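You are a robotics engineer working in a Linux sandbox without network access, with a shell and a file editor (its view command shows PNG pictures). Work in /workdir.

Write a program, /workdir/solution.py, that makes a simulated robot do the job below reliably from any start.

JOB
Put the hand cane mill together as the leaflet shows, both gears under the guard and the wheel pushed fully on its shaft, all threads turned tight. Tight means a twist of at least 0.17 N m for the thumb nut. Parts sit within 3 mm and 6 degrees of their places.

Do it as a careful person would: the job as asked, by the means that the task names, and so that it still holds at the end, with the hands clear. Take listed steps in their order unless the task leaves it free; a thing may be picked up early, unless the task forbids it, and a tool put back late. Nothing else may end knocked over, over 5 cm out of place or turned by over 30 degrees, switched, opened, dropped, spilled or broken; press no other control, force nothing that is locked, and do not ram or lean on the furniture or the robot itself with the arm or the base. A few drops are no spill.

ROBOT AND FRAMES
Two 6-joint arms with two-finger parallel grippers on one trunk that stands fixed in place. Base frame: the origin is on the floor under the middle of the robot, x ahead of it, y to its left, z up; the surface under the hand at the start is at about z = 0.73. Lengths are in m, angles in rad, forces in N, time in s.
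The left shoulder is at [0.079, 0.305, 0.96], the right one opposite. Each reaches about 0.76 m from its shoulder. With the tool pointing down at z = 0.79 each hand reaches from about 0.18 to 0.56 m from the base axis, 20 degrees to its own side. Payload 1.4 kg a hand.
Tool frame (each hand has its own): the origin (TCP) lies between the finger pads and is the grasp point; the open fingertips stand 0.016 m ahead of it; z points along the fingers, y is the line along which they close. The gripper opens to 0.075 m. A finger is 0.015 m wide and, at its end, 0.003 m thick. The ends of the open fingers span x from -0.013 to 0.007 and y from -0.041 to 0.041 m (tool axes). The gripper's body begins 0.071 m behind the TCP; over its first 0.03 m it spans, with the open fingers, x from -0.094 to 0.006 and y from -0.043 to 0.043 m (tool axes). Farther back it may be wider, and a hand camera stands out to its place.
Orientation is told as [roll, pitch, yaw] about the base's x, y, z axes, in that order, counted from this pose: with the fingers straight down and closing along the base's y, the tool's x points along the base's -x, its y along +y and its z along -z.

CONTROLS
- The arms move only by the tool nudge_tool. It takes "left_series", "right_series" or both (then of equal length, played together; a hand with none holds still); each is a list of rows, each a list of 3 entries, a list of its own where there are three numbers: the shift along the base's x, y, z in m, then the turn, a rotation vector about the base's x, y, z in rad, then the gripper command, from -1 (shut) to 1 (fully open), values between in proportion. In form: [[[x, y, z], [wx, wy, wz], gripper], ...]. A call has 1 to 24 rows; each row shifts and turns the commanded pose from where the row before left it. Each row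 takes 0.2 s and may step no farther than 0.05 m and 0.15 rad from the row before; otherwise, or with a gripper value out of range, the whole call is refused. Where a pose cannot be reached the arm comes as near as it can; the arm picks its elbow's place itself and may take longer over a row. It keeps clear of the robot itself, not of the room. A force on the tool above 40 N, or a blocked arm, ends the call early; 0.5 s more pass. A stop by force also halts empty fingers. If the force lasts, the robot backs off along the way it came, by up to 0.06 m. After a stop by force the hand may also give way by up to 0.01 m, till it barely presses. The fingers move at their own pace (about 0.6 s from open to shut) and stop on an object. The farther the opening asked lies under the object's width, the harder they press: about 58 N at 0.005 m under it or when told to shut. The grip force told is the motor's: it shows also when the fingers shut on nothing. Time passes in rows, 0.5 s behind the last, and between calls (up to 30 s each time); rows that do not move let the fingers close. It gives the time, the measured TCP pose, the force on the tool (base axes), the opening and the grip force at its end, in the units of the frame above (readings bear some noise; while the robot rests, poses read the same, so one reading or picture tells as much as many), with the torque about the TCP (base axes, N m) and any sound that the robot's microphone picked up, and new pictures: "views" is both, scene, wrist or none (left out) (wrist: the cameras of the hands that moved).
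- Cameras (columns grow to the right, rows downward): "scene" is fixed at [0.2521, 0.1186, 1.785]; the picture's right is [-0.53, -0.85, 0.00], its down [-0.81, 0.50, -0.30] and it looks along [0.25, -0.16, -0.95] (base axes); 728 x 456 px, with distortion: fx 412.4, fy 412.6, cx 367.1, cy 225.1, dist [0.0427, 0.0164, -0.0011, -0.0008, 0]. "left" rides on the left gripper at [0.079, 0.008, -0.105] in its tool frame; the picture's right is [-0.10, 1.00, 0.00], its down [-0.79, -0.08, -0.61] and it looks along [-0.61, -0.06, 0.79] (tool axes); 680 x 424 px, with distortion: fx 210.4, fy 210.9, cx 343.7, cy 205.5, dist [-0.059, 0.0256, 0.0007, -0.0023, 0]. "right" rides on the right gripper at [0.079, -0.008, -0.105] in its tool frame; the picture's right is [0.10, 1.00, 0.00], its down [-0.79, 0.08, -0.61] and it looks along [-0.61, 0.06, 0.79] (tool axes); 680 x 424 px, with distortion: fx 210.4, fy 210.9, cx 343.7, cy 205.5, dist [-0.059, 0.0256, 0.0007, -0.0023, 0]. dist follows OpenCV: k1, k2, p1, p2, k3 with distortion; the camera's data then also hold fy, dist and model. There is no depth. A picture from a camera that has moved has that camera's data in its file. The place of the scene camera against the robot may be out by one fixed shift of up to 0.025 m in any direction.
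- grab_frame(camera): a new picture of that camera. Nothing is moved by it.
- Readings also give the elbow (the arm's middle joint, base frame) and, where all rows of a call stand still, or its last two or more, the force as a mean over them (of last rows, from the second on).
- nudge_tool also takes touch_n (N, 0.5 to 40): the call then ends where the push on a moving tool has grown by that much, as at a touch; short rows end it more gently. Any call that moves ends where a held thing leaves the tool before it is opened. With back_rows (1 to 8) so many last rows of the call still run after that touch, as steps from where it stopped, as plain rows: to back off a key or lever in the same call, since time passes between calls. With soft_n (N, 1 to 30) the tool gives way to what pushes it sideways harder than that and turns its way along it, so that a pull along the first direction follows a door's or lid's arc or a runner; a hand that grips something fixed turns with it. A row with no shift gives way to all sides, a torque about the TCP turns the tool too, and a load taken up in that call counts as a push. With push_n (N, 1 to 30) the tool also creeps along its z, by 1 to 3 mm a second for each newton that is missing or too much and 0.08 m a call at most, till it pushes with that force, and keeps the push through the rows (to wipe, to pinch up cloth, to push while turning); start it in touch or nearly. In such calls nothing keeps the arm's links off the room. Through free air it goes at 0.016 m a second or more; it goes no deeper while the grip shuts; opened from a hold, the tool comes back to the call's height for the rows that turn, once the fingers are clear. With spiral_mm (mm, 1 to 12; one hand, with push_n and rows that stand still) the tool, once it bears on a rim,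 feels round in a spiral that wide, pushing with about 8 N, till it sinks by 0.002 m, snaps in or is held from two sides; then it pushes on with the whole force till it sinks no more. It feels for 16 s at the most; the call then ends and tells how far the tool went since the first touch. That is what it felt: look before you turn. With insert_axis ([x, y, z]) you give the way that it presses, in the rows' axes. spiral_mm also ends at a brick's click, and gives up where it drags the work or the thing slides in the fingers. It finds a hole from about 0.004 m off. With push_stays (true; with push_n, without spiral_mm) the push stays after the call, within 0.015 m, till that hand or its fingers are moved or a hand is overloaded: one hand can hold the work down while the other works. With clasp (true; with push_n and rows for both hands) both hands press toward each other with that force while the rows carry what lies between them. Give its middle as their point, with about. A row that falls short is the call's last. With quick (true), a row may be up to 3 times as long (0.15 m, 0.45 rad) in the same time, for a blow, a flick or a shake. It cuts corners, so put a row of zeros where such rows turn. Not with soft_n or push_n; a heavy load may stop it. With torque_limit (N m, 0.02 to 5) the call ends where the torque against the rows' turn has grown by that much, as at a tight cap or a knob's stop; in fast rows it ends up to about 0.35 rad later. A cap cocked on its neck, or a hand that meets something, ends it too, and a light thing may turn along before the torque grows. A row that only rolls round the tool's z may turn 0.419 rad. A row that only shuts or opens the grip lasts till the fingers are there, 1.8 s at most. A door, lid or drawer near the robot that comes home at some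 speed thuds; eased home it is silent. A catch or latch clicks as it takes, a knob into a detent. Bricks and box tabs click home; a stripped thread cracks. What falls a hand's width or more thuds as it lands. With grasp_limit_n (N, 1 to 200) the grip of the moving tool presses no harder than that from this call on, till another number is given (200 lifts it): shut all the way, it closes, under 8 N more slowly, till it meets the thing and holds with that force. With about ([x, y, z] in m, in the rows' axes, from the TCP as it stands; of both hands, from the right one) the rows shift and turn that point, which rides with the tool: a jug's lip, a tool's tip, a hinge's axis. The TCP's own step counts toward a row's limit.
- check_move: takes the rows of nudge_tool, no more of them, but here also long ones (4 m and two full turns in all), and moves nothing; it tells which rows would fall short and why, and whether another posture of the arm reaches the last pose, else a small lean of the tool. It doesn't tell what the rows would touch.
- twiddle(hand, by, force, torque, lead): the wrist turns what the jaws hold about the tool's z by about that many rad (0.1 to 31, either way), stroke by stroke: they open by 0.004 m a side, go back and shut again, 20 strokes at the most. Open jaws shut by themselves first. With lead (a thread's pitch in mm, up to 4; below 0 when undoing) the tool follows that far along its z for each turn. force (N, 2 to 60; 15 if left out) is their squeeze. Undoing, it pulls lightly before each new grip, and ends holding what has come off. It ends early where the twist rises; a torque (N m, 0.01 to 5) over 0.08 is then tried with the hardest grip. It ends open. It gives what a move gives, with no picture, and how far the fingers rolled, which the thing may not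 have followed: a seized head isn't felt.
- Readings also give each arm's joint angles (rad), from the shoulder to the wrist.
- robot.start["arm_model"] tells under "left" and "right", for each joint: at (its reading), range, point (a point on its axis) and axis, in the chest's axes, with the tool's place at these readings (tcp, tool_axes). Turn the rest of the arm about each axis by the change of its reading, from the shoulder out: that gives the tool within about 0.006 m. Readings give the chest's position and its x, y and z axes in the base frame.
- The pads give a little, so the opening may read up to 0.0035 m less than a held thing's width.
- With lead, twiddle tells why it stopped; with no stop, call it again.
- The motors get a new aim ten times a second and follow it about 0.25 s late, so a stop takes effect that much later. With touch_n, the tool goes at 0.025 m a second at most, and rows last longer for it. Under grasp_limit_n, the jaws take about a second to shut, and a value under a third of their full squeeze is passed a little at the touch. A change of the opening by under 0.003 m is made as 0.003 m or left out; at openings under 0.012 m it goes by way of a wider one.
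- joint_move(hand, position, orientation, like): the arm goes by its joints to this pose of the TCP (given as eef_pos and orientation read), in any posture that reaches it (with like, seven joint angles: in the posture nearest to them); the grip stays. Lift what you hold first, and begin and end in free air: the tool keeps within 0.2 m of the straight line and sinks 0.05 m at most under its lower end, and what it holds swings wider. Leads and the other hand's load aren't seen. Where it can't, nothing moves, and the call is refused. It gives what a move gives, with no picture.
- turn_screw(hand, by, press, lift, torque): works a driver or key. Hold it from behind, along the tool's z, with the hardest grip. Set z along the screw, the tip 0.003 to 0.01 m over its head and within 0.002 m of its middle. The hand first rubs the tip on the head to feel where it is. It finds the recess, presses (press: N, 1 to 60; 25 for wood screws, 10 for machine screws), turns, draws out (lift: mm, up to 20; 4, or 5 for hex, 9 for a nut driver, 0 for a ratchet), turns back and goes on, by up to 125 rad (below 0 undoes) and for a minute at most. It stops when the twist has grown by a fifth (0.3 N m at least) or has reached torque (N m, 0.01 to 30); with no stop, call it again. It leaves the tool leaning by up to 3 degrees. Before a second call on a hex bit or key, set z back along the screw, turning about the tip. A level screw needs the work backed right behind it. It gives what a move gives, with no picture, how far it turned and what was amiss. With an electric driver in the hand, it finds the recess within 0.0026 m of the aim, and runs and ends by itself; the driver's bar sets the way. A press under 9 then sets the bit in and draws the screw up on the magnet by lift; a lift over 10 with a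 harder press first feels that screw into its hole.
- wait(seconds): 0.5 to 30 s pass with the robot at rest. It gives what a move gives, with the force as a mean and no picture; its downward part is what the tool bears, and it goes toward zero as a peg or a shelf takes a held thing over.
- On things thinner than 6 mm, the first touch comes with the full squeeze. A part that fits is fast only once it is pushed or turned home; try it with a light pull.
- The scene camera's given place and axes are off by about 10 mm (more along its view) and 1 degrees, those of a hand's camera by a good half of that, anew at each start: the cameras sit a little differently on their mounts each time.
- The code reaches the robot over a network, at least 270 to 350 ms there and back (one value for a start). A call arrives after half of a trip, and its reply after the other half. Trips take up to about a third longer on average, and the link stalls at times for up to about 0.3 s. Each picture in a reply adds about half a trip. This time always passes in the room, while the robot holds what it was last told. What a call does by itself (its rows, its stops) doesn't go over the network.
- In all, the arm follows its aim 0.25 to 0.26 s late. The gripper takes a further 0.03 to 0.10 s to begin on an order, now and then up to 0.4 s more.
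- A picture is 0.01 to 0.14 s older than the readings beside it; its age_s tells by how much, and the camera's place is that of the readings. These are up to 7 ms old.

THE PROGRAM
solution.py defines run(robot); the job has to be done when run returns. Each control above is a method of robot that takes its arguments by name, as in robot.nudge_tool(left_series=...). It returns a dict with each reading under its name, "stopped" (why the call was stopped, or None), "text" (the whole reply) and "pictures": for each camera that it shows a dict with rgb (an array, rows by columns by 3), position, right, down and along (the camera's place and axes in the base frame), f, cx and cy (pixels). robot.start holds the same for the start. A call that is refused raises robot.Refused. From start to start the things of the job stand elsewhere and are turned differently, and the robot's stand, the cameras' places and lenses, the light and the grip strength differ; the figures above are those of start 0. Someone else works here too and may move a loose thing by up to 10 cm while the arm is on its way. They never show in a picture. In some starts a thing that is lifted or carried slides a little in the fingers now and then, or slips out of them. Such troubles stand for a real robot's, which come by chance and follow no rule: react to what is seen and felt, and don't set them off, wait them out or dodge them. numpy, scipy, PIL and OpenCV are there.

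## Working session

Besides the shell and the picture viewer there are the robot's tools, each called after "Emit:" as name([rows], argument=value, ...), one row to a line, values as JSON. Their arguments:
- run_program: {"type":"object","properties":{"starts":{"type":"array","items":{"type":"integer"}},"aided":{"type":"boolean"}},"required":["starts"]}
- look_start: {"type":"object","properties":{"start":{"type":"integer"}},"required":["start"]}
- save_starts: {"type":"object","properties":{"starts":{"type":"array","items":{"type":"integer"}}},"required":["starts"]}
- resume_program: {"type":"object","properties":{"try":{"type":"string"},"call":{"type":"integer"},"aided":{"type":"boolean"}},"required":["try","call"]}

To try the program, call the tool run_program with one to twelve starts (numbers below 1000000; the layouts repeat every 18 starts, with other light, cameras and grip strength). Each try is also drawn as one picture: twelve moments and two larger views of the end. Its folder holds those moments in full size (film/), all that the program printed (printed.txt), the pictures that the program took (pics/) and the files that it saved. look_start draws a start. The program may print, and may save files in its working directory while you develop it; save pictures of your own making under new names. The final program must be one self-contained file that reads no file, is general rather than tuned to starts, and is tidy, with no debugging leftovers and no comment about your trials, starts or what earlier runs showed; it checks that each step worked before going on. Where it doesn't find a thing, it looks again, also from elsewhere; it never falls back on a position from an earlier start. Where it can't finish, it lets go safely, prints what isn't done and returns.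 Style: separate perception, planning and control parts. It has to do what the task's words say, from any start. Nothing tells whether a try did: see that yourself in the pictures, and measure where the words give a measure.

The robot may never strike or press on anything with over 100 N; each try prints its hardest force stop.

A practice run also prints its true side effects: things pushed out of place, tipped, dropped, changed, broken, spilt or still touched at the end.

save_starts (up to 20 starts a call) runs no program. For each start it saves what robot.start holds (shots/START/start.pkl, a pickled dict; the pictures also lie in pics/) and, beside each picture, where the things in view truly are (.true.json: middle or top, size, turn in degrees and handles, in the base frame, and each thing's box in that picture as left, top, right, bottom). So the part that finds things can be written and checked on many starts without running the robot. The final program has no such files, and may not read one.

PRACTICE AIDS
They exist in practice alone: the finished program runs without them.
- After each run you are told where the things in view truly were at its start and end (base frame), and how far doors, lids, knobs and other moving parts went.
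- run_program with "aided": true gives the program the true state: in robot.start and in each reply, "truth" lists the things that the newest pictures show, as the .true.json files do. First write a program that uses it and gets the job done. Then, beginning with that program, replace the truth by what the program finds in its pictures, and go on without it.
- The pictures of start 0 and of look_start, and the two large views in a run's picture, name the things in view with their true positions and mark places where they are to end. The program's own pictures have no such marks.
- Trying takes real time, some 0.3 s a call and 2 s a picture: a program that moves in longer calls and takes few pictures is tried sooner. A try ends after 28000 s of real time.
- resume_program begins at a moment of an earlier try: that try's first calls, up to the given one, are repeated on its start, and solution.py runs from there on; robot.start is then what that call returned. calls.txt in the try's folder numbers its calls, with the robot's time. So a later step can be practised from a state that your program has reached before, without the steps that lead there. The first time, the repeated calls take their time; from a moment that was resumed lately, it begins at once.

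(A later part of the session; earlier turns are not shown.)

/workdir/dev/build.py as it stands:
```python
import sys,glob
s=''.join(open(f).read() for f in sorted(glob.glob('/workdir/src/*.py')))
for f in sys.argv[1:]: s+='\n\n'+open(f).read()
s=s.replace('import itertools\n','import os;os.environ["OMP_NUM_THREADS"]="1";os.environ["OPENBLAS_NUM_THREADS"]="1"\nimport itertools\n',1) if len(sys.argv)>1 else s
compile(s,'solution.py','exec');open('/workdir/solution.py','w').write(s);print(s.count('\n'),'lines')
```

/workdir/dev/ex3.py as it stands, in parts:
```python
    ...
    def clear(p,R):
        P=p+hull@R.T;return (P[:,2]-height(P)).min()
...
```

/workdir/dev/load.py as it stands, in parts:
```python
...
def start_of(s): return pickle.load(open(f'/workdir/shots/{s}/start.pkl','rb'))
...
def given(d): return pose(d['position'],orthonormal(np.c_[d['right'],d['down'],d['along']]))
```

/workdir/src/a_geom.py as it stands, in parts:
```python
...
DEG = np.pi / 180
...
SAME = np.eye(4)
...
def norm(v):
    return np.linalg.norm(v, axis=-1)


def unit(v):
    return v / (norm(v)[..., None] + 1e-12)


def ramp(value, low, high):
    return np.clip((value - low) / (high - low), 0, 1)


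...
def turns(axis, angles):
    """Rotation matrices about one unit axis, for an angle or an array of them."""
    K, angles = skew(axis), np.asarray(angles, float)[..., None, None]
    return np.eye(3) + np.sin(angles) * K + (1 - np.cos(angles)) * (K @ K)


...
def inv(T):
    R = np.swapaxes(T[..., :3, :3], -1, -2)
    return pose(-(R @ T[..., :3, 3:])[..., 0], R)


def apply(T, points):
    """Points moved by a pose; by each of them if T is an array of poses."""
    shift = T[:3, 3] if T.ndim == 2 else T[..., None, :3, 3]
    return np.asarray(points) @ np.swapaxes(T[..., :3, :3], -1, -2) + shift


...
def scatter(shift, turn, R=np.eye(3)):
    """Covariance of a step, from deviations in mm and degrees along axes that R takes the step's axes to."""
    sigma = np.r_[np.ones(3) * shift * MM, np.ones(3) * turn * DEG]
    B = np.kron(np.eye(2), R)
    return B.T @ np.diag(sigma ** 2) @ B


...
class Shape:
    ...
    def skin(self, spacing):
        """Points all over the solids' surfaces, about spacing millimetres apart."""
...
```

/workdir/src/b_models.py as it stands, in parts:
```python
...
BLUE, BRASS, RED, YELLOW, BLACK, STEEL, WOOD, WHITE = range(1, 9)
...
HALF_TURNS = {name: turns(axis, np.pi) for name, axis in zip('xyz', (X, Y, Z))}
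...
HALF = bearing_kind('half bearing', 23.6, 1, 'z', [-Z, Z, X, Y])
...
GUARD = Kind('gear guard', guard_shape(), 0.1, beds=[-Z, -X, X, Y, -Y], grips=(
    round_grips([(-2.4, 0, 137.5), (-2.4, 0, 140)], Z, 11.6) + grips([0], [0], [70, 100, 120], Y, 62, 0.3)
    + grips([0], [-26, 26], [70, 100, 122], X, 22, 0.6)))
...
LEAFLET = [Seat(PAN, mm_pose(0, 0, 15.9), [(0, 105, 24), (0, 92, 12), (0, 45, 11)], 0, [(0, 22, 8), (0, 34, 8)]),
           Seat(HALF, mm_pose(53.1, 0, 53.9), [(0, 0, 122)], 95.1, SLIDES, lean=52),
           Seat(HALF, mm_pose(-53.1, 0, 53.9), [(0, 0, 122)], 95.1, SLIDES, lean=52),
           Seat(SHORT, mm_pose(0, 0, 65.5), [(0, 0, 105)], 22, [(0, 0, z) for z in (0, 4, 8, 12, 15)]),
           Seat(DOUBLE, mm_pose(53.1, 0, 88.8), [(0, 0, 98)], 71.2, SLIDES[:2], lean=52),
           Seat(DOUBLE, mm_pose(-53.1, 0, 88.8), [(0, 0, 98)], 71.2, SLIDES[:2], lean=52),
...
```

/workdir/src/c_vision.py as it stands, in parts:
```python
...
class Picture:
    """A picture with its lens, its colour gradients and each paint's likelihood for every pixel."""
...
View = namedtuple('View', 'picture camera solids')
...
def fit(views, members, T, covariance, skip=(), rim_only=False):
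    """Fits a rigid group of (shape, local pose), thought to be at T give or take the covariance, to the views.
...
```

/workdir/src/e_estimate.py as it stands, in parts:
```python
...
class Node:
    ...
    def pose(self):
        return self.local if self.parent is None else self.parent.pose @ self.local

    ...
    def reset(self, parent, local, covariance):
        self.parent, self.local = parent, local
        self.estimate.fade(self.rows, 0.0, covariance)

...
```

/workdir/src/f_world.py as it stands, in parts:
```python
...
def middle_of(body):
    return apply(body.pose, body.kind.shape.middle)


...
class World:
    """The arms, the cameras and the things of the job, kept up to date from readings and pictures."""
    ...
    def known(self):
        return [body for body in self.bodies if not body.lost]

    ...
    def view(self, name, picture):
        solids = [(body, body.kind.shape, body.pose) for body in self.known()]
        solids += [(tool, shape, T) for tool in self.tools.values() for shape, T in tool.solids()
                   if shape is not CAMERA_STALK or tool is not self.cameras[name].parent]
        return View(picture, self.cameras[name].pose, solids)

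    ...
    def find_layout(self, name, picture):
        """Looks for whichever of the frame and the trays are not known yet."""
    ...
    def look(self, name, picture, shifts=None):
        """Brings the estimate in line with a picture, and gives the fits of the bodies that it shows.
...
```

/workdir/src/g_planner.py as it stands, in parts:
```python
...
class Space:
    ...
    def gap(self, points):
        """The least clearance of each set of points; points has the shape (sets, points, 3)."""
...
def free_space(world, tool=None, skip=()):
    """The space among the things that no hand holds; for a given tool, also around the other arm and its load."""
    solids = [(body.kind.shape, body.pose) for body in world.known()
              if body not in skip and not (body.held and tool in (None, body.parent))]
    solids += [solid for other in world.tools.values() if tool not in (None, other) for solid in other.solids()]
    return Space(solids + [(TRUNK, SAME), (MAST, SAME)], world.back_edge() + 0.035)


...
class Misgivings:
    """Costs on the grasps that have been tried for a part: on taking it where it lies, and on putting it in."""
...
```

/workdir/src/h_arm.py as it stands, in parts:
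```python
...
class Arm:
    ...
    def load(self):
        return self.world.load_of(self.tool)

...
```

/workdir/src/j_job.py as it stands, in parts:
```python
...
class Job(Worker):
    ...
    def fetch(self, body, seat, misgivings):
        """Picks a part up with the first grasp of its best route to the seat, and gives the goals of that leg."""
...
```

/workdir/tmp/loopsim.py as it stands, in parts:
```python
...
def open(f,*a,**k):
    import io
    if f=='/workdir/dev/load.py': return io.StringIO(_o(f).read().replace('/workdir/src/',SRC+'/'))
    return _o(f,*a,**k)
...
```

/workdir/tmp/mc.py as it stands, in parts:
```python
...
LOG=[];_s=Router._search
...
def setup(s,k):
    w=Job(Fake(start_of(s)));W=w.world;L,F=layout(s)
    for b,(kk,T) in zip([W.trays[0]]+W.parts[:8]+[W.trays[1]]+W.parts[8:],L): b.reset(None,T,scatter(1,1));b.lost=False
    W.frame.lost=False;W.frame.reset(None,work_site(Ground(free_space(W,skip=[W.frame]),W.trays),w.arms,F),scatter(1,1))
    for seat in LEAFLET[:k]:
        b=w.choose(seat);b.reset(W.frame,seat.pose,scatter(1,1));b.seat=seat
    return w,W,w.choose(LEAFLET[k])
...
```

```bash
cd /workdir; cat > tmp/yel.py <<'E'
exec(open('/workdir/dev/load.py').read())
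def data_of(run,n):
    d=json.load(open(f'/workdir/runs/{run}/pics/{n}.json'));d['rgb']=cv2.imread(f'/workdir/runs/{run}/pics/{n}.png')[...,::-1].copy();return d
def old(pic):
    image=cv2.GaussianBlur(pic.rgb.astype(np.float32)/255,(0,0),0.6);h,s,v=cv2.split(cv2.cvtColor(image,cv2.COLOR_RGB2HSV))
    return ramp(abs((h-52+180)%360-180),13,7)*ramp(s,.4,.58)*ramp(v,.04,.1)
for run in sys.argv[1:]:
    st=start_of(118);st['pictures']['scene']=data_of(run,'000_scene');w=World(st)
    p=Picture(st['pictures']['scene']);w.find_layout('scene',p);w.look('scene',p)
    tray=w.trays[0];guard=next(b for b in w.parts if b.kind is GUARD)
    w.view=lambda name,picture:View(picture,np.eye(4),[(b,b.kind.shape,b.pose) for b in w.known()])
    names=[os.path.basename(f)[:-4] for f in sorted(glob.glob(f'/workdir/runs/{run}/pics/0[0-3]?_left.png'))][1:4]
    out=[]
    for n in names+['000_scene']:
        d=data_of(run,n);pic=Picture(d);cam=given(d)
        rest=[tray]+[b for b,_ in w.kit[tray] if not b.lost]
        members=[(b.kind.shape,inv(tray.pose)@b.pose) for b in rest]
        v=w.view('left',pic)._replace(camera=cam)
        best=max((fit([v],members,tray.pose,scatter(12,3),rest) for k in range(4)),key=lambda f:f.score)
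        best=fit([v],members,best.pose,scatter(2,.5),rest)
        v=v._replace(camera=tray.pose@inv(best.pose)@cam)
        s=[]
        for k in range(2):
            if k: pic.paints[YELLOW]=old(pic)
            s.append(max(fit([v],[(GUARD.shape,SAME)],guard.pose,scatter(2,2),[guard]).score for _ in range(2)))
        out.append('%s %.2f: new %.2f old %.2f'%(n[:5],best.score,*s))
    print(run,' | '.join(out),flush=True)
E
(python tmp/yel.py 043_start118 043_start138 042_start120 042_start124 > tmp/y1.txt 2>&1 &  python tmp/yel.py 043_start122 043_start129 037_start111 043_start141 > tmp/y2.txt 2>&1; wait); cat tmp/y1.txt tmp/y2.txt
cat > tmp/lean2.py <<'E'
import sys;sys.argv=['x','0','0']
exec(open('/workdir/tmp/mc.py').read().split("if __name__")[0])
for k,yaw,flip in ((1,-80,0),(2,-80,0),(7,-80,0),(8,-80,0),(8,-80,1)):
    w,W,b=setup(3,k);seat=LEAFLET[k]
    b=min((x for x in W.parts if x.kind is HALF and not x.seat),key=lambda x:norm(middle_of(x)[:2]-(0.431,-0.209)))
    tray=W.trays[1];out=-tray.pose[:3,0] if tray.pose[0,0]>0 else tray.pose[:3,0]
    loc=apply(inv(tray.pose),np.array([0.431,-0.209,0.754]));ax=np.argmin(tray.kind.shape.high[:2]-abs(loc[:2]));out=tray.pose[:3,ax]*np.sign(loc[ax])
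    R=turns(np.cross(out,Z),17*DEG)@turns(Z,np.arctan2(out[1],out[0])+np.pi/2)@(HALF_TURNS['y'] if flip else np.eye(3))
    b.reset(None,pose(np.array([0.431,-0.209,0.754])-R@HALF.shape.middle,R),scatter(1,1))
    got=[];w.pick=lambda b,leg,lift:got.append(leg);LOG.clear();t=time.time()
    print(k,(HALF.shape.high-HALF.shape.low)*1e3,loc*1e3,tray.kind.shape.high*1e3,'gap',free_space(W,skip=[b]).gap(apply(b.pose,HALF.shape.skin(3))[None])*1e3,end=' ')
    try: w.fetch(b,seat,Misgivings(HALF));print(got[0].arm.side,got[0].width,got[0].slanted,LOG,round(time.time()-t))
    except Trouble as e: print(e)
E
python tmp/lean2.py
```

```text
043_start118 013_l 0.62: new 0.61 old 0.51 | 016_l 0.58: new 0.65 old 0.53 | 018_l 0.58: new 0.68 old 0.61 | 000_s 0.63: new 0.65 old 0.66
043_start138 013_l 0.68: new 0.65 old 0.68 | 016_l 0.65: new 0.55 old 0.57 | 018_l 0.55: new 0.72 old 0.73 | 000_s 0.63: new 0.68 old 0.70
042_start120 013_l 0.65: new 0.66 old 0.68 | 016_l 0.62: new 0.63 old 0.68 | 018_l 0.56: new 0.67 old 0.66 | 000_s 0.58: new 0.44 old 0.46
042_start124 013_l 0.68: new 0.73 old 0.75 | 016_l 0.65: new 0.74 old 0.75 | 018_l 0.59: new 0.70 old 0.70 | 000_s 0.66: new 0.62 old 0.66
043_start122 013_l 0.62: new 0.60 old 0.52 | 016_l 0.59: new 0.49 old 0.44 | 018_l 0.66: new 0.70 old 0.64 | 000_s 0.66: new 0.70 old 0.64
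043_start129 014_l 0.63: new 0.63 old 0.68 | 017_l 0.66: new 0.62 old 0.66 | 019_l 0.56: new 0.64 old 0.67 | 000_s 0.65: new 0.65 old 0.69
037_start111 014_l 0.62: new 0.63 old 0.70 | 016_l 0.58: new 0.64 old 0.71 | 019_l 0.59: new 0.46 old 0.46 | 000_s 0.63: new 0.61 old 0.62
043_start141 013_l 0.63: new 0.61 old 0.62 | 016_l 0.64: new 0.62 old 0.64 | 018_l 0.59: new 0.48 old 0.44 | 000_s 0.59: new 0.64 old 0.68
1 [22.56 39.74 23.6 ] [ -95.69 -153.03   24.  ] [150.  165.1  37.7] gap [0.91] right 0.022600000000000002 False [('R', np.float32(2.040763))] 1
2 [22.56 39.74 23.6 ] [ -95.69 -153.03   24.  ] [150.  165.1  37.7] gap [0.91] right 0.022600000000000002 False [('R', np.float32(2.4908636))] 0
7 [22.56 39.74 23.6 ] [ -95.69 -153.03   24.  ] [150.  165.1  37.7] gap [0.91] right 0.022600000000000002 False [('', inf), ('RR', np.float32(6.5458846))] 1
8 [22.56 39.74 23.6 ] [ -95.69 -153.03   24.  ] [150.  165.1  37.7] gap [0.91] right 0.022600000000000002 False [('', inf), ('RL', np.float32(6.432022))] 1
8 [22.56 39.74 23.6 ] [ -95.69 -153.03   24.  ] [150.  165.1  37.7] gap [0.91] right 0.022600000000000002 False [('R', np.float32(2.6909487))] 0
```

```bash
cd /workdir; cat > tmp/yel2.py <<'E'
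exec(open('/workdir/dev/load.py').read())
def data_of(run,n):
    d=json.load(open(f'/workdir/runs/{run}/pics/{n}.json'));d['rgb']=cv2.imread(f'/workdir/runs/{run}/pics/{n}.png')[...,::-1].copy();return d
def gates(pic):
    image=cv2.GaussianBlur(pic.rgb.astype(np.float32)/255,(0,0),0.6);h,s,v=cv2.split(cv2.cvtColor(image,cv2.COLOR_RGB2HSV))
    def tone(h,s,m,f,n,a,b): return ramp(abs((h-m+180)%360-180),n,f)*ramp(s,a,b)*ramp(v,.04,.1)
    grey=image[(s<.27)&(v>.12)&(v<.92)].mean(0);bal=image*(grey.mean()/grey).astype(np.float32);H,S,_=cv2.split(cv2.cvtColor(bal,cv2.COLOR_RGB2HSV))
    return [tone(h,s,52,7,13,.4,.58),tone(h,s,50,10,16,.45,.6),tone(h,s,51,8,15,.45,.6),tone(H,S,52,7,13,.4,.58),tone(H,S,53,6,12,.4,.58)],grey[0]/grey[2]
for run in sys.argv[1:]:
    st=start_of(118);st['pictures']['scene']=data_of(run,'000_scene');w=World(st)
    p=Picture(st['pictures']['scene']);w.find_layout('scene',p);w.look('scene',p)
    guard=next(b for b in w.parts if b.kind is GUARD);names=[]
    for f in sorted(glob.glob(f'/workdir/runs/{run}/pics/*_left.json'),key=lambda f:int(os.path.basename(f).split('_')[0])):
        d=json.load(open(f));q=apply(inv(given(d)),middle_of(guard))
        if int(os.path.basename(f).split('_')[0])>500 and norm(q)<.27 and unit(q)[2]>.88: names.append(os.path.basename(f)[:-5])
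    for n in names[:4 if '118' in run else 2]:
        d=data_of(run,n);pic=Picture(d);v=View(pic,given(d),[]);G,cast=gates(pic)
        pic.paints[YELLOW]=G[1]
        best=max((fit([v],[(GUARD.shape,SAME)],guard.pose,scatter(10,4)) for k in range(6)),key=merit)
        s=[]
        for g in G:
            pic.paints[YELLOW]=g;s.append(fit([v],[(GUARD.shape,SAME)],best.pose,scatter(.5,.5)).score)
        print(run,n,'cast %.2f'%cast,np.array(s),flush=True)
E
(python tmp/yel2.py 043_start118 043_start138 042_start120 042_start124 042_start113 037_start100 > tmp/y1.txt 2>&1 &  python tmp/yel2.py 043_start122 043_start134 037_start111 043_start141 037_start132 043_start114 > tmp/y2.txt 2>&1; wait); echo old wide mid wb wb53; cat tmp/y1.txt tmp/y2.txt
```

```text
old wide mid wb wb53
043_start118 1413_left cast 1.23 [0.43 0.64 0.58 0.64 0.6 ]
043_start118 1416_left cast 1.21 [0.45 0.64 0.56 0.62 0.56]
043_start118 1423_left cast 1.23 [0.5  0.68 0.62 0.68 0.63]
043_start118 1492_left cast 1.22 [0.5  0.68 0.62 0.67 0.63]
043_start138 1541_left cast 0.96 [0.69 0.68 0.68 0.72 0.71]
043_start138 1545_left cast 0.97 [0.68 0.68 0.67 0.71 0.7 ]
042_start120 1532_left cast 0.99 [0.67 0.63 0.66 0.68 0.65]
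042_start120 1536_left cast 0.99 [0.7  0.67 0.69 0.7  0.66]
042_start124 1281_left cast 1.01 [0.61 0.59 0.6  0.62 0.61]
042_start124 1285_left cast 1.01 [0.61 0.59 0.6  0.61 0.6 ]
042_start113 1313_left cast 1.15 [0.28 0.32 0.31 0.3  0.26]
042_start113 1328_left cast 1.15 [0.4  0.47 0.46 0.43 0.37]
037_start100 1393_left cast 1.14 [0.71 0.69 0.71 0.7  0.67]
037_start100 1397_left cast 1.14 [0.73 0.76 0.76 0.74 0.69]
043_start134 1221_left cast 1.12 [0.58 0.64 0.64 0.65 0.58]
043_start134 1225_left cast 1.12 [0.58 0.63 0.63 0.64 0.57]
037_start111 1190_left cast 1.08 [0.56 0.59 0.58 0.55 0.49]
037_start111 1193_left cast 1.08 [0.48 0.51 0.5  0.48 0.43]
043_start141 1741_left cast 1.15 [0.59 0.6  0.62 0.62 0.6 ]
043_start141 1745_left cast 1.15 [0.57 0.66 0.65 0.64 0.58]
037_start132 1460_left cast 1.08 [0.71 0.71 0.73 0.72 0.69]
043_start114 1471_left cast 1.01 [0.71 0.68 0.7  0.7  0.66]
```

```bash
cd /workdir; python dev/build.py; python dev/lint.py | head; awk 'length>120' solution.py | head -3; cp solution.py old/solution_044.py; cp -r src old/src_044; diff old/solution_043.py solution.py; python -c "import solution"
```

```text
3135 lines
unused local angles in lathe
unused local section in basin
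unused local i in basin
unused local j in basin
unused local index in edges
unused local k in frame_shape
unused local section in wheel_shape
unused local across in round_grips
unused local middle in __init__
unused local root in fit
566c566
<                 YELLOW: tone(52, 7, 13, 0.4, 0.58) * lit,
---
>                 YELLOW: tone(50, 10, 16, 0.45, 0.6) * lit,
1355c1355,1358
<         """Fits, best first, of a lost body near the middle: at rest, where it was last, or in a seat for its kind."""
---
>         """Fits, best first, of a lost body near the middle.
> 
>         It may lie flat, lean on a rim, be where it was last, or sit in a seat for its kind.
>         """
1358a1362,1363
>         fits += [fit(views, [(kind.shape, SAME)], f.pose, scatter((3, 3, 7), (12, 12, 6), f.pose[:3, :3]), [body])
>                  for f in fits[:5] if self._is_over_step(kind.shape, f.pose)]
1374a1380,1382
>     def _is_over_step(self, shape, T):
>         return len(set(self.places(apply(T, shape.middle), shape.radius)[:, 2])) > 1
> 
3064a3073
>         del self.vain_searches[body]
```

Emit:
run_program(starts=[160,162,163,165,166,169,172,175,177], aided=false)

```text
start 160: the program ran to its end; ended at 2469 s after 1348 calls; force stops 0; side effects: none; picture: runs/045_start160/film.png
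truly, at the start (base frame, m): cane mill frame middle [0.49, 0.157, 0.809], turned -111.0 degrees; juice pan middle [0.685, 0.555, 0.746], turned -90.0 degrees; half bearing middle [0.492, 0.39, 0.748], turned -90.0 degrees; double bearing middle [0.492, 0.455, 0.759], turned -90.0 degrees; half bearing middle [0.492, 0.52, 0.748], turned -90.0 degrees; half bearing middle [0.467, -0.045, 0.748], turned -91.0 degrees; double bearing middle [0.466, -0.11, 0.759], turned -91.0 degrees; half bearing middle [0.465, -0.175, 0.748], turned -91.0 degrees; short roller middle [0.571, 0.536, 0.767], turned 180.0 degrees; long roller middle [0.544, -0.139, 0.767], turned 179.0 degrees; gear guard middle [0.7, 0.418, 0.808], turned -90.0 degrees; mill top plate middle [0.657, -0.233, 0.747], turned -1.0 degrees; hand wheel middle [0.664, -0.09, 0.765], turned 59.0 degrees; feed chute middle [0.576, 0.392, 0.775], turned -90.0 degrees; thumb nut middle [0.492, 0.585, 0.749], turned -90.0 degrees; thumb nut middle [0.464, -0.24, 0.749], turned -91.0 degrees
truly, at the end (base frame, m): cane mill frame middle [0.345, 0.093, 0.809], turned -41.0 degrees; juice pan middle [0.343, 0.094, 0.756], turned -41.0 degrees; half bearing middle [0.304, 0.128, 0.854], turned 140.0 degrees; double bearing middle [0.385, 0.059, 0.819], turned -40.0 degrees; short roller middle [0.34, 0.098, 0.796], turned 50.0 degrees; gear guard middle [0.286, 0.142, 0.818], turned -40.0 degrees; mill top plate middle [0.345, 0.092, 0.878], turned 139.0 degrees; hand wheel middle [0.418, 0.032, 0.842], turned 50.0 degrees; feed chute middle [0.305, 0.047, 0.785], turned -41.0 degrees; thumb nut middle [0.289, 0.109, 0.888], turned 65.0 degrees; thumb nut middle [0.401, 0.076, 0.888], turned 43.0 degrees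; first mill tray middle [0.605, 0.49, 0.749], turned -90.0 degrees; scrap tray middle [0.038, -0.673, 0.731], turned -88.0 degrees
The mill is put together.

start 162: the program ran to its end; ended at 2531 s after 1351 calls; force stops 0; side effects: none; picture: runs/045_start162/film.png
truly, at the start (base frame, m): cane mill frame middle [0.537, -0.092, 0.809], turned -98.0 degrees; juice pan middle [0.632, 0.307, 0.746], turned -89.0 degrees; half bearing middle [0.442, 0.139, 0.748], turned -89.0 degrees; double bearing middle [0.441, 0.204, 0.759], turned -89.0 degrees; half bearing middle [0.44, 0.269, 0.748], turned -89.0 degrees; half bearing middle [0.434, -0.286, 0.748], turned -89.0 degrees; double bearing middle [0.435, -0.351, 0.759], turned -89.0 degrees; half bearing middle [0.436, -0.416, 0.748], turned -89.0 degrees; short roller middle [0.518, 0.286, 0.767], turned -179.0 degrees; long roller middle [0.514, -0.377, 0.767], turned -179.0 degrees; gear guard middle [0.649, 0.171, 0.808], turned -89.0 degrees; mill top plate middle [0.63, -0.467, 0.747], turned 1.0 degrees; hand wheel middle [0.632, -0.324, 0.765], turned 61.0 degrees; feed chute middle [0.601, 0.1, 0.756], turned -104.0 degrees; thumb nut middle [0.439, 0.334, 0.749], turned -89.0 degrees; thumb nut middle [0.438, -0.481, 0.749], turned -89.0 degrees
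truly, at the end (base frame, m): cane mill frame middle [0.346, -0.046, 0.809], turned -40.0 degrees; juice pan middle [0.346, -0.046, 0.756], turned 139.0 degrees; half bearing middle [0.306, -0.011, 0.784], turned 140.0 degrees; half bearing middle [0.387, -0.08, 0.784], turned -40.0 degrees; double bearing middle [0.386, -0.08, 0.819], turned -40.0 degrees; half bearing middle [0.387, -0.08, 0.854], turned -40.0 degrees; short roller middle [0.341, -0.042, 0.796], turned -130.0 degrees; long roller middle [0.351, -0.05, 0.842], turned -130.0 degrees; gear guard middle [0.287, 0.004, 0.818], turned -40.0 degrees; mill top plate middle [0.346, -0.046, 0.878], turned -40.0 degrees; hand wheel middle [0.42, -0.107, 0.842], turned 53.0 degrees; feed chute middle [0.307, -0.092, 0.785], turned -40.0 degrees; thumb nut middle [0.29, -0.03, 0.888], turned 33.0 degrees; thumb nut middle [0.402, -0.062, 0.888], turned 30.0 degrees; tea cup middle [0.43, 0.658, 0.771], turned 176.0 degrees; tea cup middle [0.378, 0.71, 0.771], turned 145.0 degrees
The mill is put together.

start 163: the program ran to its end; ended at 2385 s after 1259 calls; force stops 0; side effects: none; picture: runs/045_start163/film.png
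truly, at the start (base frame, m): cane mill frame middle [0.559, 0.022, 0.809], turned -63.0 degrees; juice pan middle [0.623, 0.415, 0.746], turned -87.0 degrees; half bearing middle [0.441, 0.239, 0.748], turned -87.0 degrees; double bearing middle [0.437, 0.304, 0.759], turned -87.0 degrees; half bearing middle [0.433, 0.369, 0.748], turned -87.0 degrees; half bearing middle [0.432, -0.196, 0.748], turned -91.0 degrees; double bearing middle [0.43, -0.261, 0.759], turned -91.0 degrees; half bearing middle [0.429, -0.326, 0.748], turned -91.0 degrees; short roller middle [0.511, 0.389, 0.767], turned -177.0 degrees; long roller middle [0.509, -0.29, 0.767], turned 179.0 degrees; gear guard middle [0.647, 0.28, 0.808], turned -87.0 degrees; mill top plate middle [0.621, -0.385, 0.747], turned -1.0 degrees; hand wheel middle [0.629, -0.242, 0.765], turned 59.0 degrees; feed chute middle [0.524, 0.246, 0.775], turned -87.0 degrees; thumb nut middle [0.429, 0.434, 0.749], turned -87.0 degrees; thumb nut middle [0.428, -0.391, 0.749], turned -91.0 degrees
truly, at the end (base frame, m): cane mill frame middle [0.35, 0.084, 0.809], turned -41.0 degrees; juice pan middle [0.347, 0.084, 0.756], turned 139.0 degrees; half bearing middle [0.31, 0.119, 0.854], turned 139.0 degrees; gear guard middle [0.293, 0.135, 0.818], turned -41.0 degrees; mill top plate middle [0.35, 0.083, 0.878], turned 138.0 degrees; hand wheel middle [0.422, 0.022, 0.842], turned 49.0 degrees; feed chute middle [0.31, 0.038, 0.785], turned -41.0 degrees; thumb nut middle [0.295, 0.101, 0.888], turned -27.0 degrees; thumb nut middle [0.406, 0.067, 0.888], turned -132.0 degrees; first mill tray middle [0.548, 0.346, 0.749], turned -87.0 degrees; second mill tray middle [0.543, -0.298, 0.749], turned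 -91.0 degrees; tea cup middle [0.43, 0.758, 0.771], turned 176.0 degrees; tea cup middle [0.378, 0.81, 0.771], turned 145.0 degrees; table chilli sauce bottle flip cap middle [0.63, 0.699, 0.907], turned to -0.0 degrees (shut 0.0, open 150.0)
truly, parts that move: table chilli sauce bottle flip cap turns from 0 (shut) to 150 (open) degrees: -0 at the start, -0 to -0 on the way, -0 at the end
Trying again: a move ended early (out of reach).
Trying again: the half bearing is not where it was.
The mill is put together.

start 165: the program ran to its end; ended at 2569 s after 1381 calls; force stops 0; side effects: none; picture: runs/045_start165/film.png
truly, at the start (base frame, m): cane mill frame middle [0.525, 0.016, 0.809], turned 70.0 degrees; juice pan middle [0.685, 0.405, 0.746], turned -90.0 degrees; half bearing middle [0.509, 0.172, 0.742], turned -93.0 degrees; double bearing middle [0.492, 0.305, 0.759], turned -90.0 degrees; half bearing middle [0.492, 0.37, 0.748], turned -90.0 degrees; half bearing middle [0.47, -0.202, 0.748], turned -86.0 degrees; double bearing middle [0.474, -0.266, 0.759], turned -86.0 degrees; half bearing middle [0.479, -0.331, 0.748], turned -86.0 degrees; short roller middle [0.571, 0.386, 0.767], turned 180.0 degrees; long roller middle [0.555, -0.288, 0.767], turned -176.0 degrees; gear guard middle [0.7, 0.268, 0.808], turned -90.0 degrees; mill top plate middle [0.676, -0.372, 0.747], turned 4.0 degrees; hand wheel middle [0.67, -0.229, 0.765], turned 64.0 degrees; feed chute middle [0.658, 0.207, 0.752], turned 105.0 degrees; thumb nut middle [0.492, 0.435, 0.749], turned -90.0 degrees; thumb nut middle [0.484, -0.396, 0.749], turned -86.0 degrees
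truly, at the end (base frame, m): cane mill frame middle [0.348, -0.045, 0.809], turned -41.0 degrees; juice pan middle [0.346, -0.044, 0.756], turned 139.0 degrees; half bearing middle [0.307, -0.011, 0.784], turned -40.0 degrees; half bearing middle [0.388, -0.08, 0.784], turned -40.0 degrees; half bearing middle [0.388, -0.08, 0.854], turned -40.0 degrees; short roller middle [0.343, -0.041, 0.796], turned -130.0 degrees; long roller middle [0.353, -0.049, 0.842], turned -130.0 degrees; gear guard middle [0.29, 0.005, 0.818], turned -40.0 degrees; mill top plate middle [0.348, -0.045, 0.878], turned -40.0 degrees; hand wheel middle [0.421, -0.107, 0.842], turned 50.0 degrees; feed chute middle [0.308, -0.091, 0.785], turned -41.0 degrees; thumb nut middle [0.292, -0.029, 0.888], turned -154.0 degrees; thumb nut middle [0.404, -0.062, 0.888], turned -89.0 degrees; first mill tray middle [0.605, 0.34, 0.749], turned -90.0 degrees; second mill tray middle [0.59, -0.293, 0.749], turned -86.0 degrees
Trying again: the half bearing is not where it was.
The mill is put together.

start 166: the program ran to its end; ended at 2649 s after 1404 calls; force stops 0; side effects: none; picture: runs/045_start166/film.png
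truly, at the start (base frame, m): cane mill frame middle [0.491, 0.203, 0.809], turned -14.0 degrees; juice pan middle [0.679, 0.559, 0.746], turned -87.0 degrees; half bearing middle [0.494, 0.385, 0.748], turned -87.0 degrees; double bearing middle [0.491, 0.45, 0.759], turned -87.0 degrees; half bearing middle [0.488, 0.515, 0.748], turned -87.0 degrees; half bearing middle [0.47, -0.029, 0.748], turned -88.0 degrees; double bearing middle [0.472, -0.094, 0.759], turned -88.0 degrees; half bearing middle [0.475, -0.159, 0.748], turned -88.0 degrees; short roller middle [0.566, 0.535, 0.767], turned -177.0 degrees; long roller middle [0.552, -0.119, 0.767], turned -178.0 degrees; gear guard middle [0.7, 0.423, 0.808], turned -87.0 degrees; mill top plate middle [0.67, -0.207, 0.747], turned 2.0 degrees; hand wheel middle [0.67, -0.064, 0.765], turned 62.0 degrees; feed chute middle [0.687, 0.209, 0.743], turned 11.0 degrees; thumb nut middle [0.485, 0.58, 0.749], turned -87.0 degrees; thumb nut middle [0.477, -0.224, 0.749], turned -88.0 degrees
truly, at the end (base frame, m): cane mill frame middle [0.344, 0.098, 0.809], turned -41.0 degrees; juice pan middle [0.343, 0.099, 0.756], turned -41.0 degrees; half bearing middle [0.303, 0.133, 0.784], turned -41.0 degrees; double bearing middle [0.304, 0.134, 0.819], turned -41.0 degrees; half bearing middle [0.304, 0.134, 0.854], turned 139.0 degrees; double bearing middle [0.384, 0.064, 0.819], turned -41.0 degrees; short roller middle [0.339, 0.103, 0.796], turned -131.0 degrees; long roller middle [0.349, 0.094, 0.842], turned 49.0 degrees; gear guard middle [0.286, 0.149, 0.818], turned -41.0 degrees; mill top plate middle [0.343, 0.098, 0.878], turned 139.0 degrees; hand wheel middle [0.416, 0.036, 0.841], turned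 49.0 degrees; feed chute middle [0.304, 0.052, 0.785], turned -41.0 degrees; thumb nut middle [0.288, 0.115, 0.888], turned -174.0 degrees; thumb nut middle [0.399, 0.081, 0.888], turned -136.0 degrees; first mill tray middle [0.602, 0.49, 0.749], turned -87.0 degrees; scrap tray middle [0.038, -0.673, 0.731], turned -88.0 degrees
The mill is put together.

start 169: the program ran to its end; ended at 2569 s after 1347 calls; force stops 0; side effects: none; picture: runs/045_start169/film.png
truly, at the start (base frame, m): cane mill frame middle [0.501, 0.013, 0.809], turned -75.0 degrees; juice pan middle [0.635, 0.405, 0.746], turned -90.0 degrees; half bearing middle [0.468, 0.167, 0.742], turned -62.0 degrees; double bearing middle [0.442, 0.305, 0.759], turned -90.0 degrees; half bearing middle [0.442, 0.37, 0.748], turned -90.0 degrees; half bearing middle [0.442, -0.186, 0.748], turned -89.0 degrees; double bearing middle [0.443, -0.251, 0.759], turned -89.0 degrees; half bearing middle [0.444, -0.316, 0.748], turned -89.0 degrees; short roller middle [0.521, 0.386, 0.767], turned 180.0 degrees; long roller middle [0.522, -0.278, 0.767], turned -179.0 degrees; gear guard middle [0.65, 0.268, 0.808], turned -90.0 degrees; mill top plate middle [0.638, -0.368, 0.747], turned 1.0 degrees; hand wheel middle [0.64, -0.225, 0.765], turned 61.0 degrees; feed chute middle [0.584, 0.227, 0.752], turned 96.0 degrees; thumb nut middle [0.442, 0.435, 0.749], turned -90.0 degrees; thumb nut middle [0.445, -0.381, 0.749], turned -89.0 degrees
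truly, at the end (base frame, m): cane mill frame middle [0.346, 0.092, 0.809], turned -42.0 degrees; juice pan middle [0.346, 0.09, 0.756], turned 138.0 degrees; gear guard middle [0.288, 0.143, 0.818], turned -41.0 degrees; mill top plate middle [0.345, 0.092, 0.878], turned 138.0 degrees; hand wheel middle [0.418, 0.029, 0.842], turned 48.0 degrees; feed chute middle [0.305, 0.046, 0.785], turned -42.0 degrees; thumb nut middle [0.29, 0.109, 0.888], turned 110.0 degrees; thumb nut middle [0.401, 0.074, 0.888], turned -126.0 degrees; first mill tray middle [0.555, 0.34, 0.749], turned -90.0 degrees; second mill tray middle [0.556, -0.285, 0.749], turned -89.0 degrees; tea cup middle [0.43, 0.758, 0.771], turned 176.0 degrees; tea cup middle [0.378, 0.81, 0.771], turned 145.0 degrees; table chilli sauce bottle flip cap middle [0.63, 0.699, 0.907], turned to -0.0 degrees (shut 0.0, open 150.0)
truly, parts that move: table chilli sauce bottle flip cap turns from 0 (shut) to 150 (open) degrees: -0 at the start, -0 to -0 on the way, -0 at the end
The mill is put together.

start 172: the program ran to its end; ended at 2634 s after 1372 calls; force stops 0; side effects: none; picture: runs/045_start172/film.png
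truly, at the start (base frame, m): cane mill frame middle [0.497, 0.124, 0.809], turned -12.0 degrees; juice pan middle [0.689, 0.529, 0.746], turned -88.0 degrees; half bearing middle [0.507, 0.326, 0.748], turned -76.0 degrees; double bearing middle [0.501, 0.421, 0.759], turned -88.0 degrees; half bearing middle [0.498, 0.486, 0.748], turned -88.0 degrees; half bearing middle [0.485, -0.063, 0.748], turned -92.0 degrees; double bearing middle [0.483, -0.128, 0.759], turned -92.0 degrees; half bearing middle [0.481, -0.193, 0.748], turned -92.0 degrees; short roller middle [0.576, 0.505, 0.767], turned -178.0 degrees; long roller middle [0.561, -0.158, 0.767], turned 178.0 degrees; gear guard middle [0.71, 0.394, 0.808], turned -88.0 degrees; mill top plate middle [0.672, -0.254, 0.747], turned -2.0 degrees; hand wheel middle [0.681, -0.111, 0.765], turned 58.0 degrees; feed chute middle [0.67, 0.207, 0.743], turned -24.0 degrees; thumb nut middle [0.495, 0.551, 0.749], turned -88.0 degrees; thumb nut middle [0.479, -0.258, 0.749], turned -92.0 degrees
truly, at the end (base frame, m): cane mill frame middle [0.344, 0.093, 0.809], turned -41.0 degrees; juice pan middle [0.345, 0.093, 0.756], turned -41.0 degrees; half bearing middle [0.304, 0.128, 0.784], turned -41.0 degrees; double bearing middle [0.304, 0.128, 0.819], turned -41.0 degrees; half bearing middle [0.304, 0.128, 0.854], turned -41.0 degrees; half bearing middle [0.385, 0.058, 0.784], turned -40.0 degrees; double bearing middle [0.384, 0.059, 0.819], turned -41.0 degrees; half bearing middle [0.384, 0.059, 0.854], turned -41.0 degrees; short roller middle [0.339, 0.098, 0.796], turned -131.0 degrees; long roller middle [0.349, 0.089, 0.842], turned 49.0 degrees; gear guard middle [0.286, 0.144, 0.818],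 turned -41.0 degrees; mill top plate middle [0.344, 0.093, 0.878], turned 139.0 degrees; hand wheel middle [0.417, 0.031, 0.842], turned 49.0 degrees; feed chute middle [0.305, 0.047, 0.785], turned -41.0 degrees; thumb nut middle [0.289, 0.11, 0.888], turned -174.0 degrees; thumb nut middle [0.4, 0.077, 0.888], turned -163.0 degrees
The mill is put together.

start 175: the program ran to its end; ended at 3088 s after 1631 calls; force stops 0; side effects: none; picture: runs/045_start175/film.png
truly, at the start (base frame, m): cane mill frame middle [0.503, 0.094, 0.809], turned 75.0 degrees; juice pan middle [0.685, 0.505, 0.746], turned -90.0 degrees; half bearing middle [0.559, 0.255, 0.742], turned -147.0 degrees; double bearing middle [0.492, 0.405, 0.759], turned -90.0 degrees; half bearing middle [0.492, 0.47, 0.748], turned -90.0 degrees; half bearing middle [0.481, -0.09, 0.748], turned -92.0 degrees; double bearing middle [0.479, -0.155, 0.759], turned -92.0 degrees; half bearing middle [0.477, -0.22, 0.748], turned -92.0 degrees; short roller middle [0.571, 0.486, 0.767], turned 180.0 degrees; long roller middle [0.557, -0.185, 0.767], turned 178.0 degrees; gear guard middle [0.7, 0.368, 0.808], turned -90.0 degrees; mill top plate middle [0.668, -0.281, 0.747], turned -2.0 degrees; hand wheel middle [0.677, -0.138, 0.765], turned 58.0 degrees; feed chute middle [0.705, 0.281, 0.749], turned 75.0 degrees; thumb nut middle [0.492, 0.535, 0.749], turned -90.0 degrees; thumb nut middle [0.475, -0.285, 0.749], turned -92.0 degrees
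truly, at the end (base frame, m): cane mill frame middle [0.345, 0.091, 0.809], turned -41.0 degrees; juice pan middle [0.343, 0.091, 0.756], turned -41.0 degrees; half bearing middle [0.305, 0.126, 0.784], turned -41.0 degrees; double bearing middle [0.305, 0.126, 0.819], turned -41.0 degrees; half bearing middle [0.304, 0.126, 0.854], turned -41.0 degrees; double bearing middle [0.385, 0.056, 0.819], turned 139.0 degrees; short roller middle [0.34, 0.096, 0.796], turned -131.0 degrees; long roller middle [0.35, 0.087, 0.842], turned 49.0 degrees; gear guard middle [0.287, 0.141, 0.818], turned -41.0 degrees; mill top plate middle [0.345, 0.09, 0.878], turned 138.0 degrees; hand wheel middle [0.417, 0.029, 0.842], turned 49.0 degrees; feed chute middle [0.305, 0.045, 0.785], turned -41.0 degrees; thumb nut middle [0.289, 0.108, 0.888], turned 166.0 degrees; thumb nut middle [0.4, 0.074, 0.888], turned 59.0 degrees; first mill tray middle [0.605, 0.44, 0.749], turned -90.0 degrees; scrap tray middle [0.038, -0.723, 0.731], turned -88.0 degrees
Trying again: the double bearing does not go into its seat.
Trying again: the half bearing is not where it was.
The mill is put together.

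start 177: the program ran to its end; ended at 2663 s after 1314 calls; force stops 0; side effects: none; picture: runs/045_start177/film.png
truly, at the start (base frame, m): cane mill frame middle [0.516, 0.085, 0.809], turned -148.0 degrees; juice pan middle [0.685, 0.455, 0.746], turned -90.0 degrees; half bearing middle [0.491, 0.283, 0.748], turned 149.0 degrees; double bearing middle [0.492, 0.356, 0.759], turned -90.0 degrees; half bearing middle [0.492, 0.421, 0.748], turned -90.0 degrees; half bearing middle [0.467, -0.167, 0.748], turned -83.0 degrees; double bearing middle [0.475, -0.232, 0.759], turned -83.0 degrees; half bearing middle [0.483, -0.296, 0.748], turned -83.0 degrees; short roller middle [0.571, 0.437, 0.767], turned 180.0 degrees; long roller middle [0.557, -0.249, 0.767], turned -173.0 degrees; gear guard middle [0.7, 0.319, 0.808], turned -90.0 degrees; mill top plate middle [0.681, -0.326, 0.747], turned 7.0 degrees; hand wheel middle [0.668, -0.184, 0.765], turned 67.0 degrees; feed chute middle [0.718, 0.157, 0.743], turned 32.0 degrees; thumb nut middle [0.492, 0.486, 0.749], turned -90.0 degrees; thumb nut middle [0.491, -0.361, 0.749], turned -83.0 degrees
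truly, at the end (base frame, m): cane mill frame middle [0.345, 0.096, 0.809], turned -41.0 degrees; juice pan middle [0.346, 0.095, 0.756], turned -41.0 degrees; half bearing middle [0.305, 0.131, 0.784], turned -40.0 degrees; double bearing middle [0.305, 0.131, 0.819], turned -41.0 degrees; half bearing middle [0.305, 0.131, 0.854], turned -41.0 degrees; half bearing middle [0.386, 0.062, 0.784], turned -41.0 degrees; double bearing middle [0.386, 0.062, 0.819], turned -40.0 degrees; short roller middle [0.341, 0.1, 0.796], turned -130.0 degrees; long roller middle [0.35, 0.092, 0.842], turned 49.0 degrees; gear guard middle [0.7, 0.319, 0.808], turned -90.0 degrees; mill top plate middle [0.345, 0.095, 0.878], turned 139.0 degrees; hand wheel middle [0.668, -0.184, 0.765], turned 67.0 degrees; feed chute middle [0.759, 0.133, 0.743], turned 161.0 degrees; thumb nut middle [0.29, 0.113, 0.888], turned 180.0 degrees; thumb nut middle [0.401, 0.08, 0.888], turned 30.0 degrees; first mill tray middle [0.605, 0.391, 0.749], turned -90.0 degrees
Trying again: the fingers did not close well on the feed chute.
Trying again: the feed chute is not where it was.
Trying again: there is no way to bring the feed chute to its seat.
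Giving up: the feed chute could not be put in.
Not put in: feed chute, gear guard, hand wheel.
```

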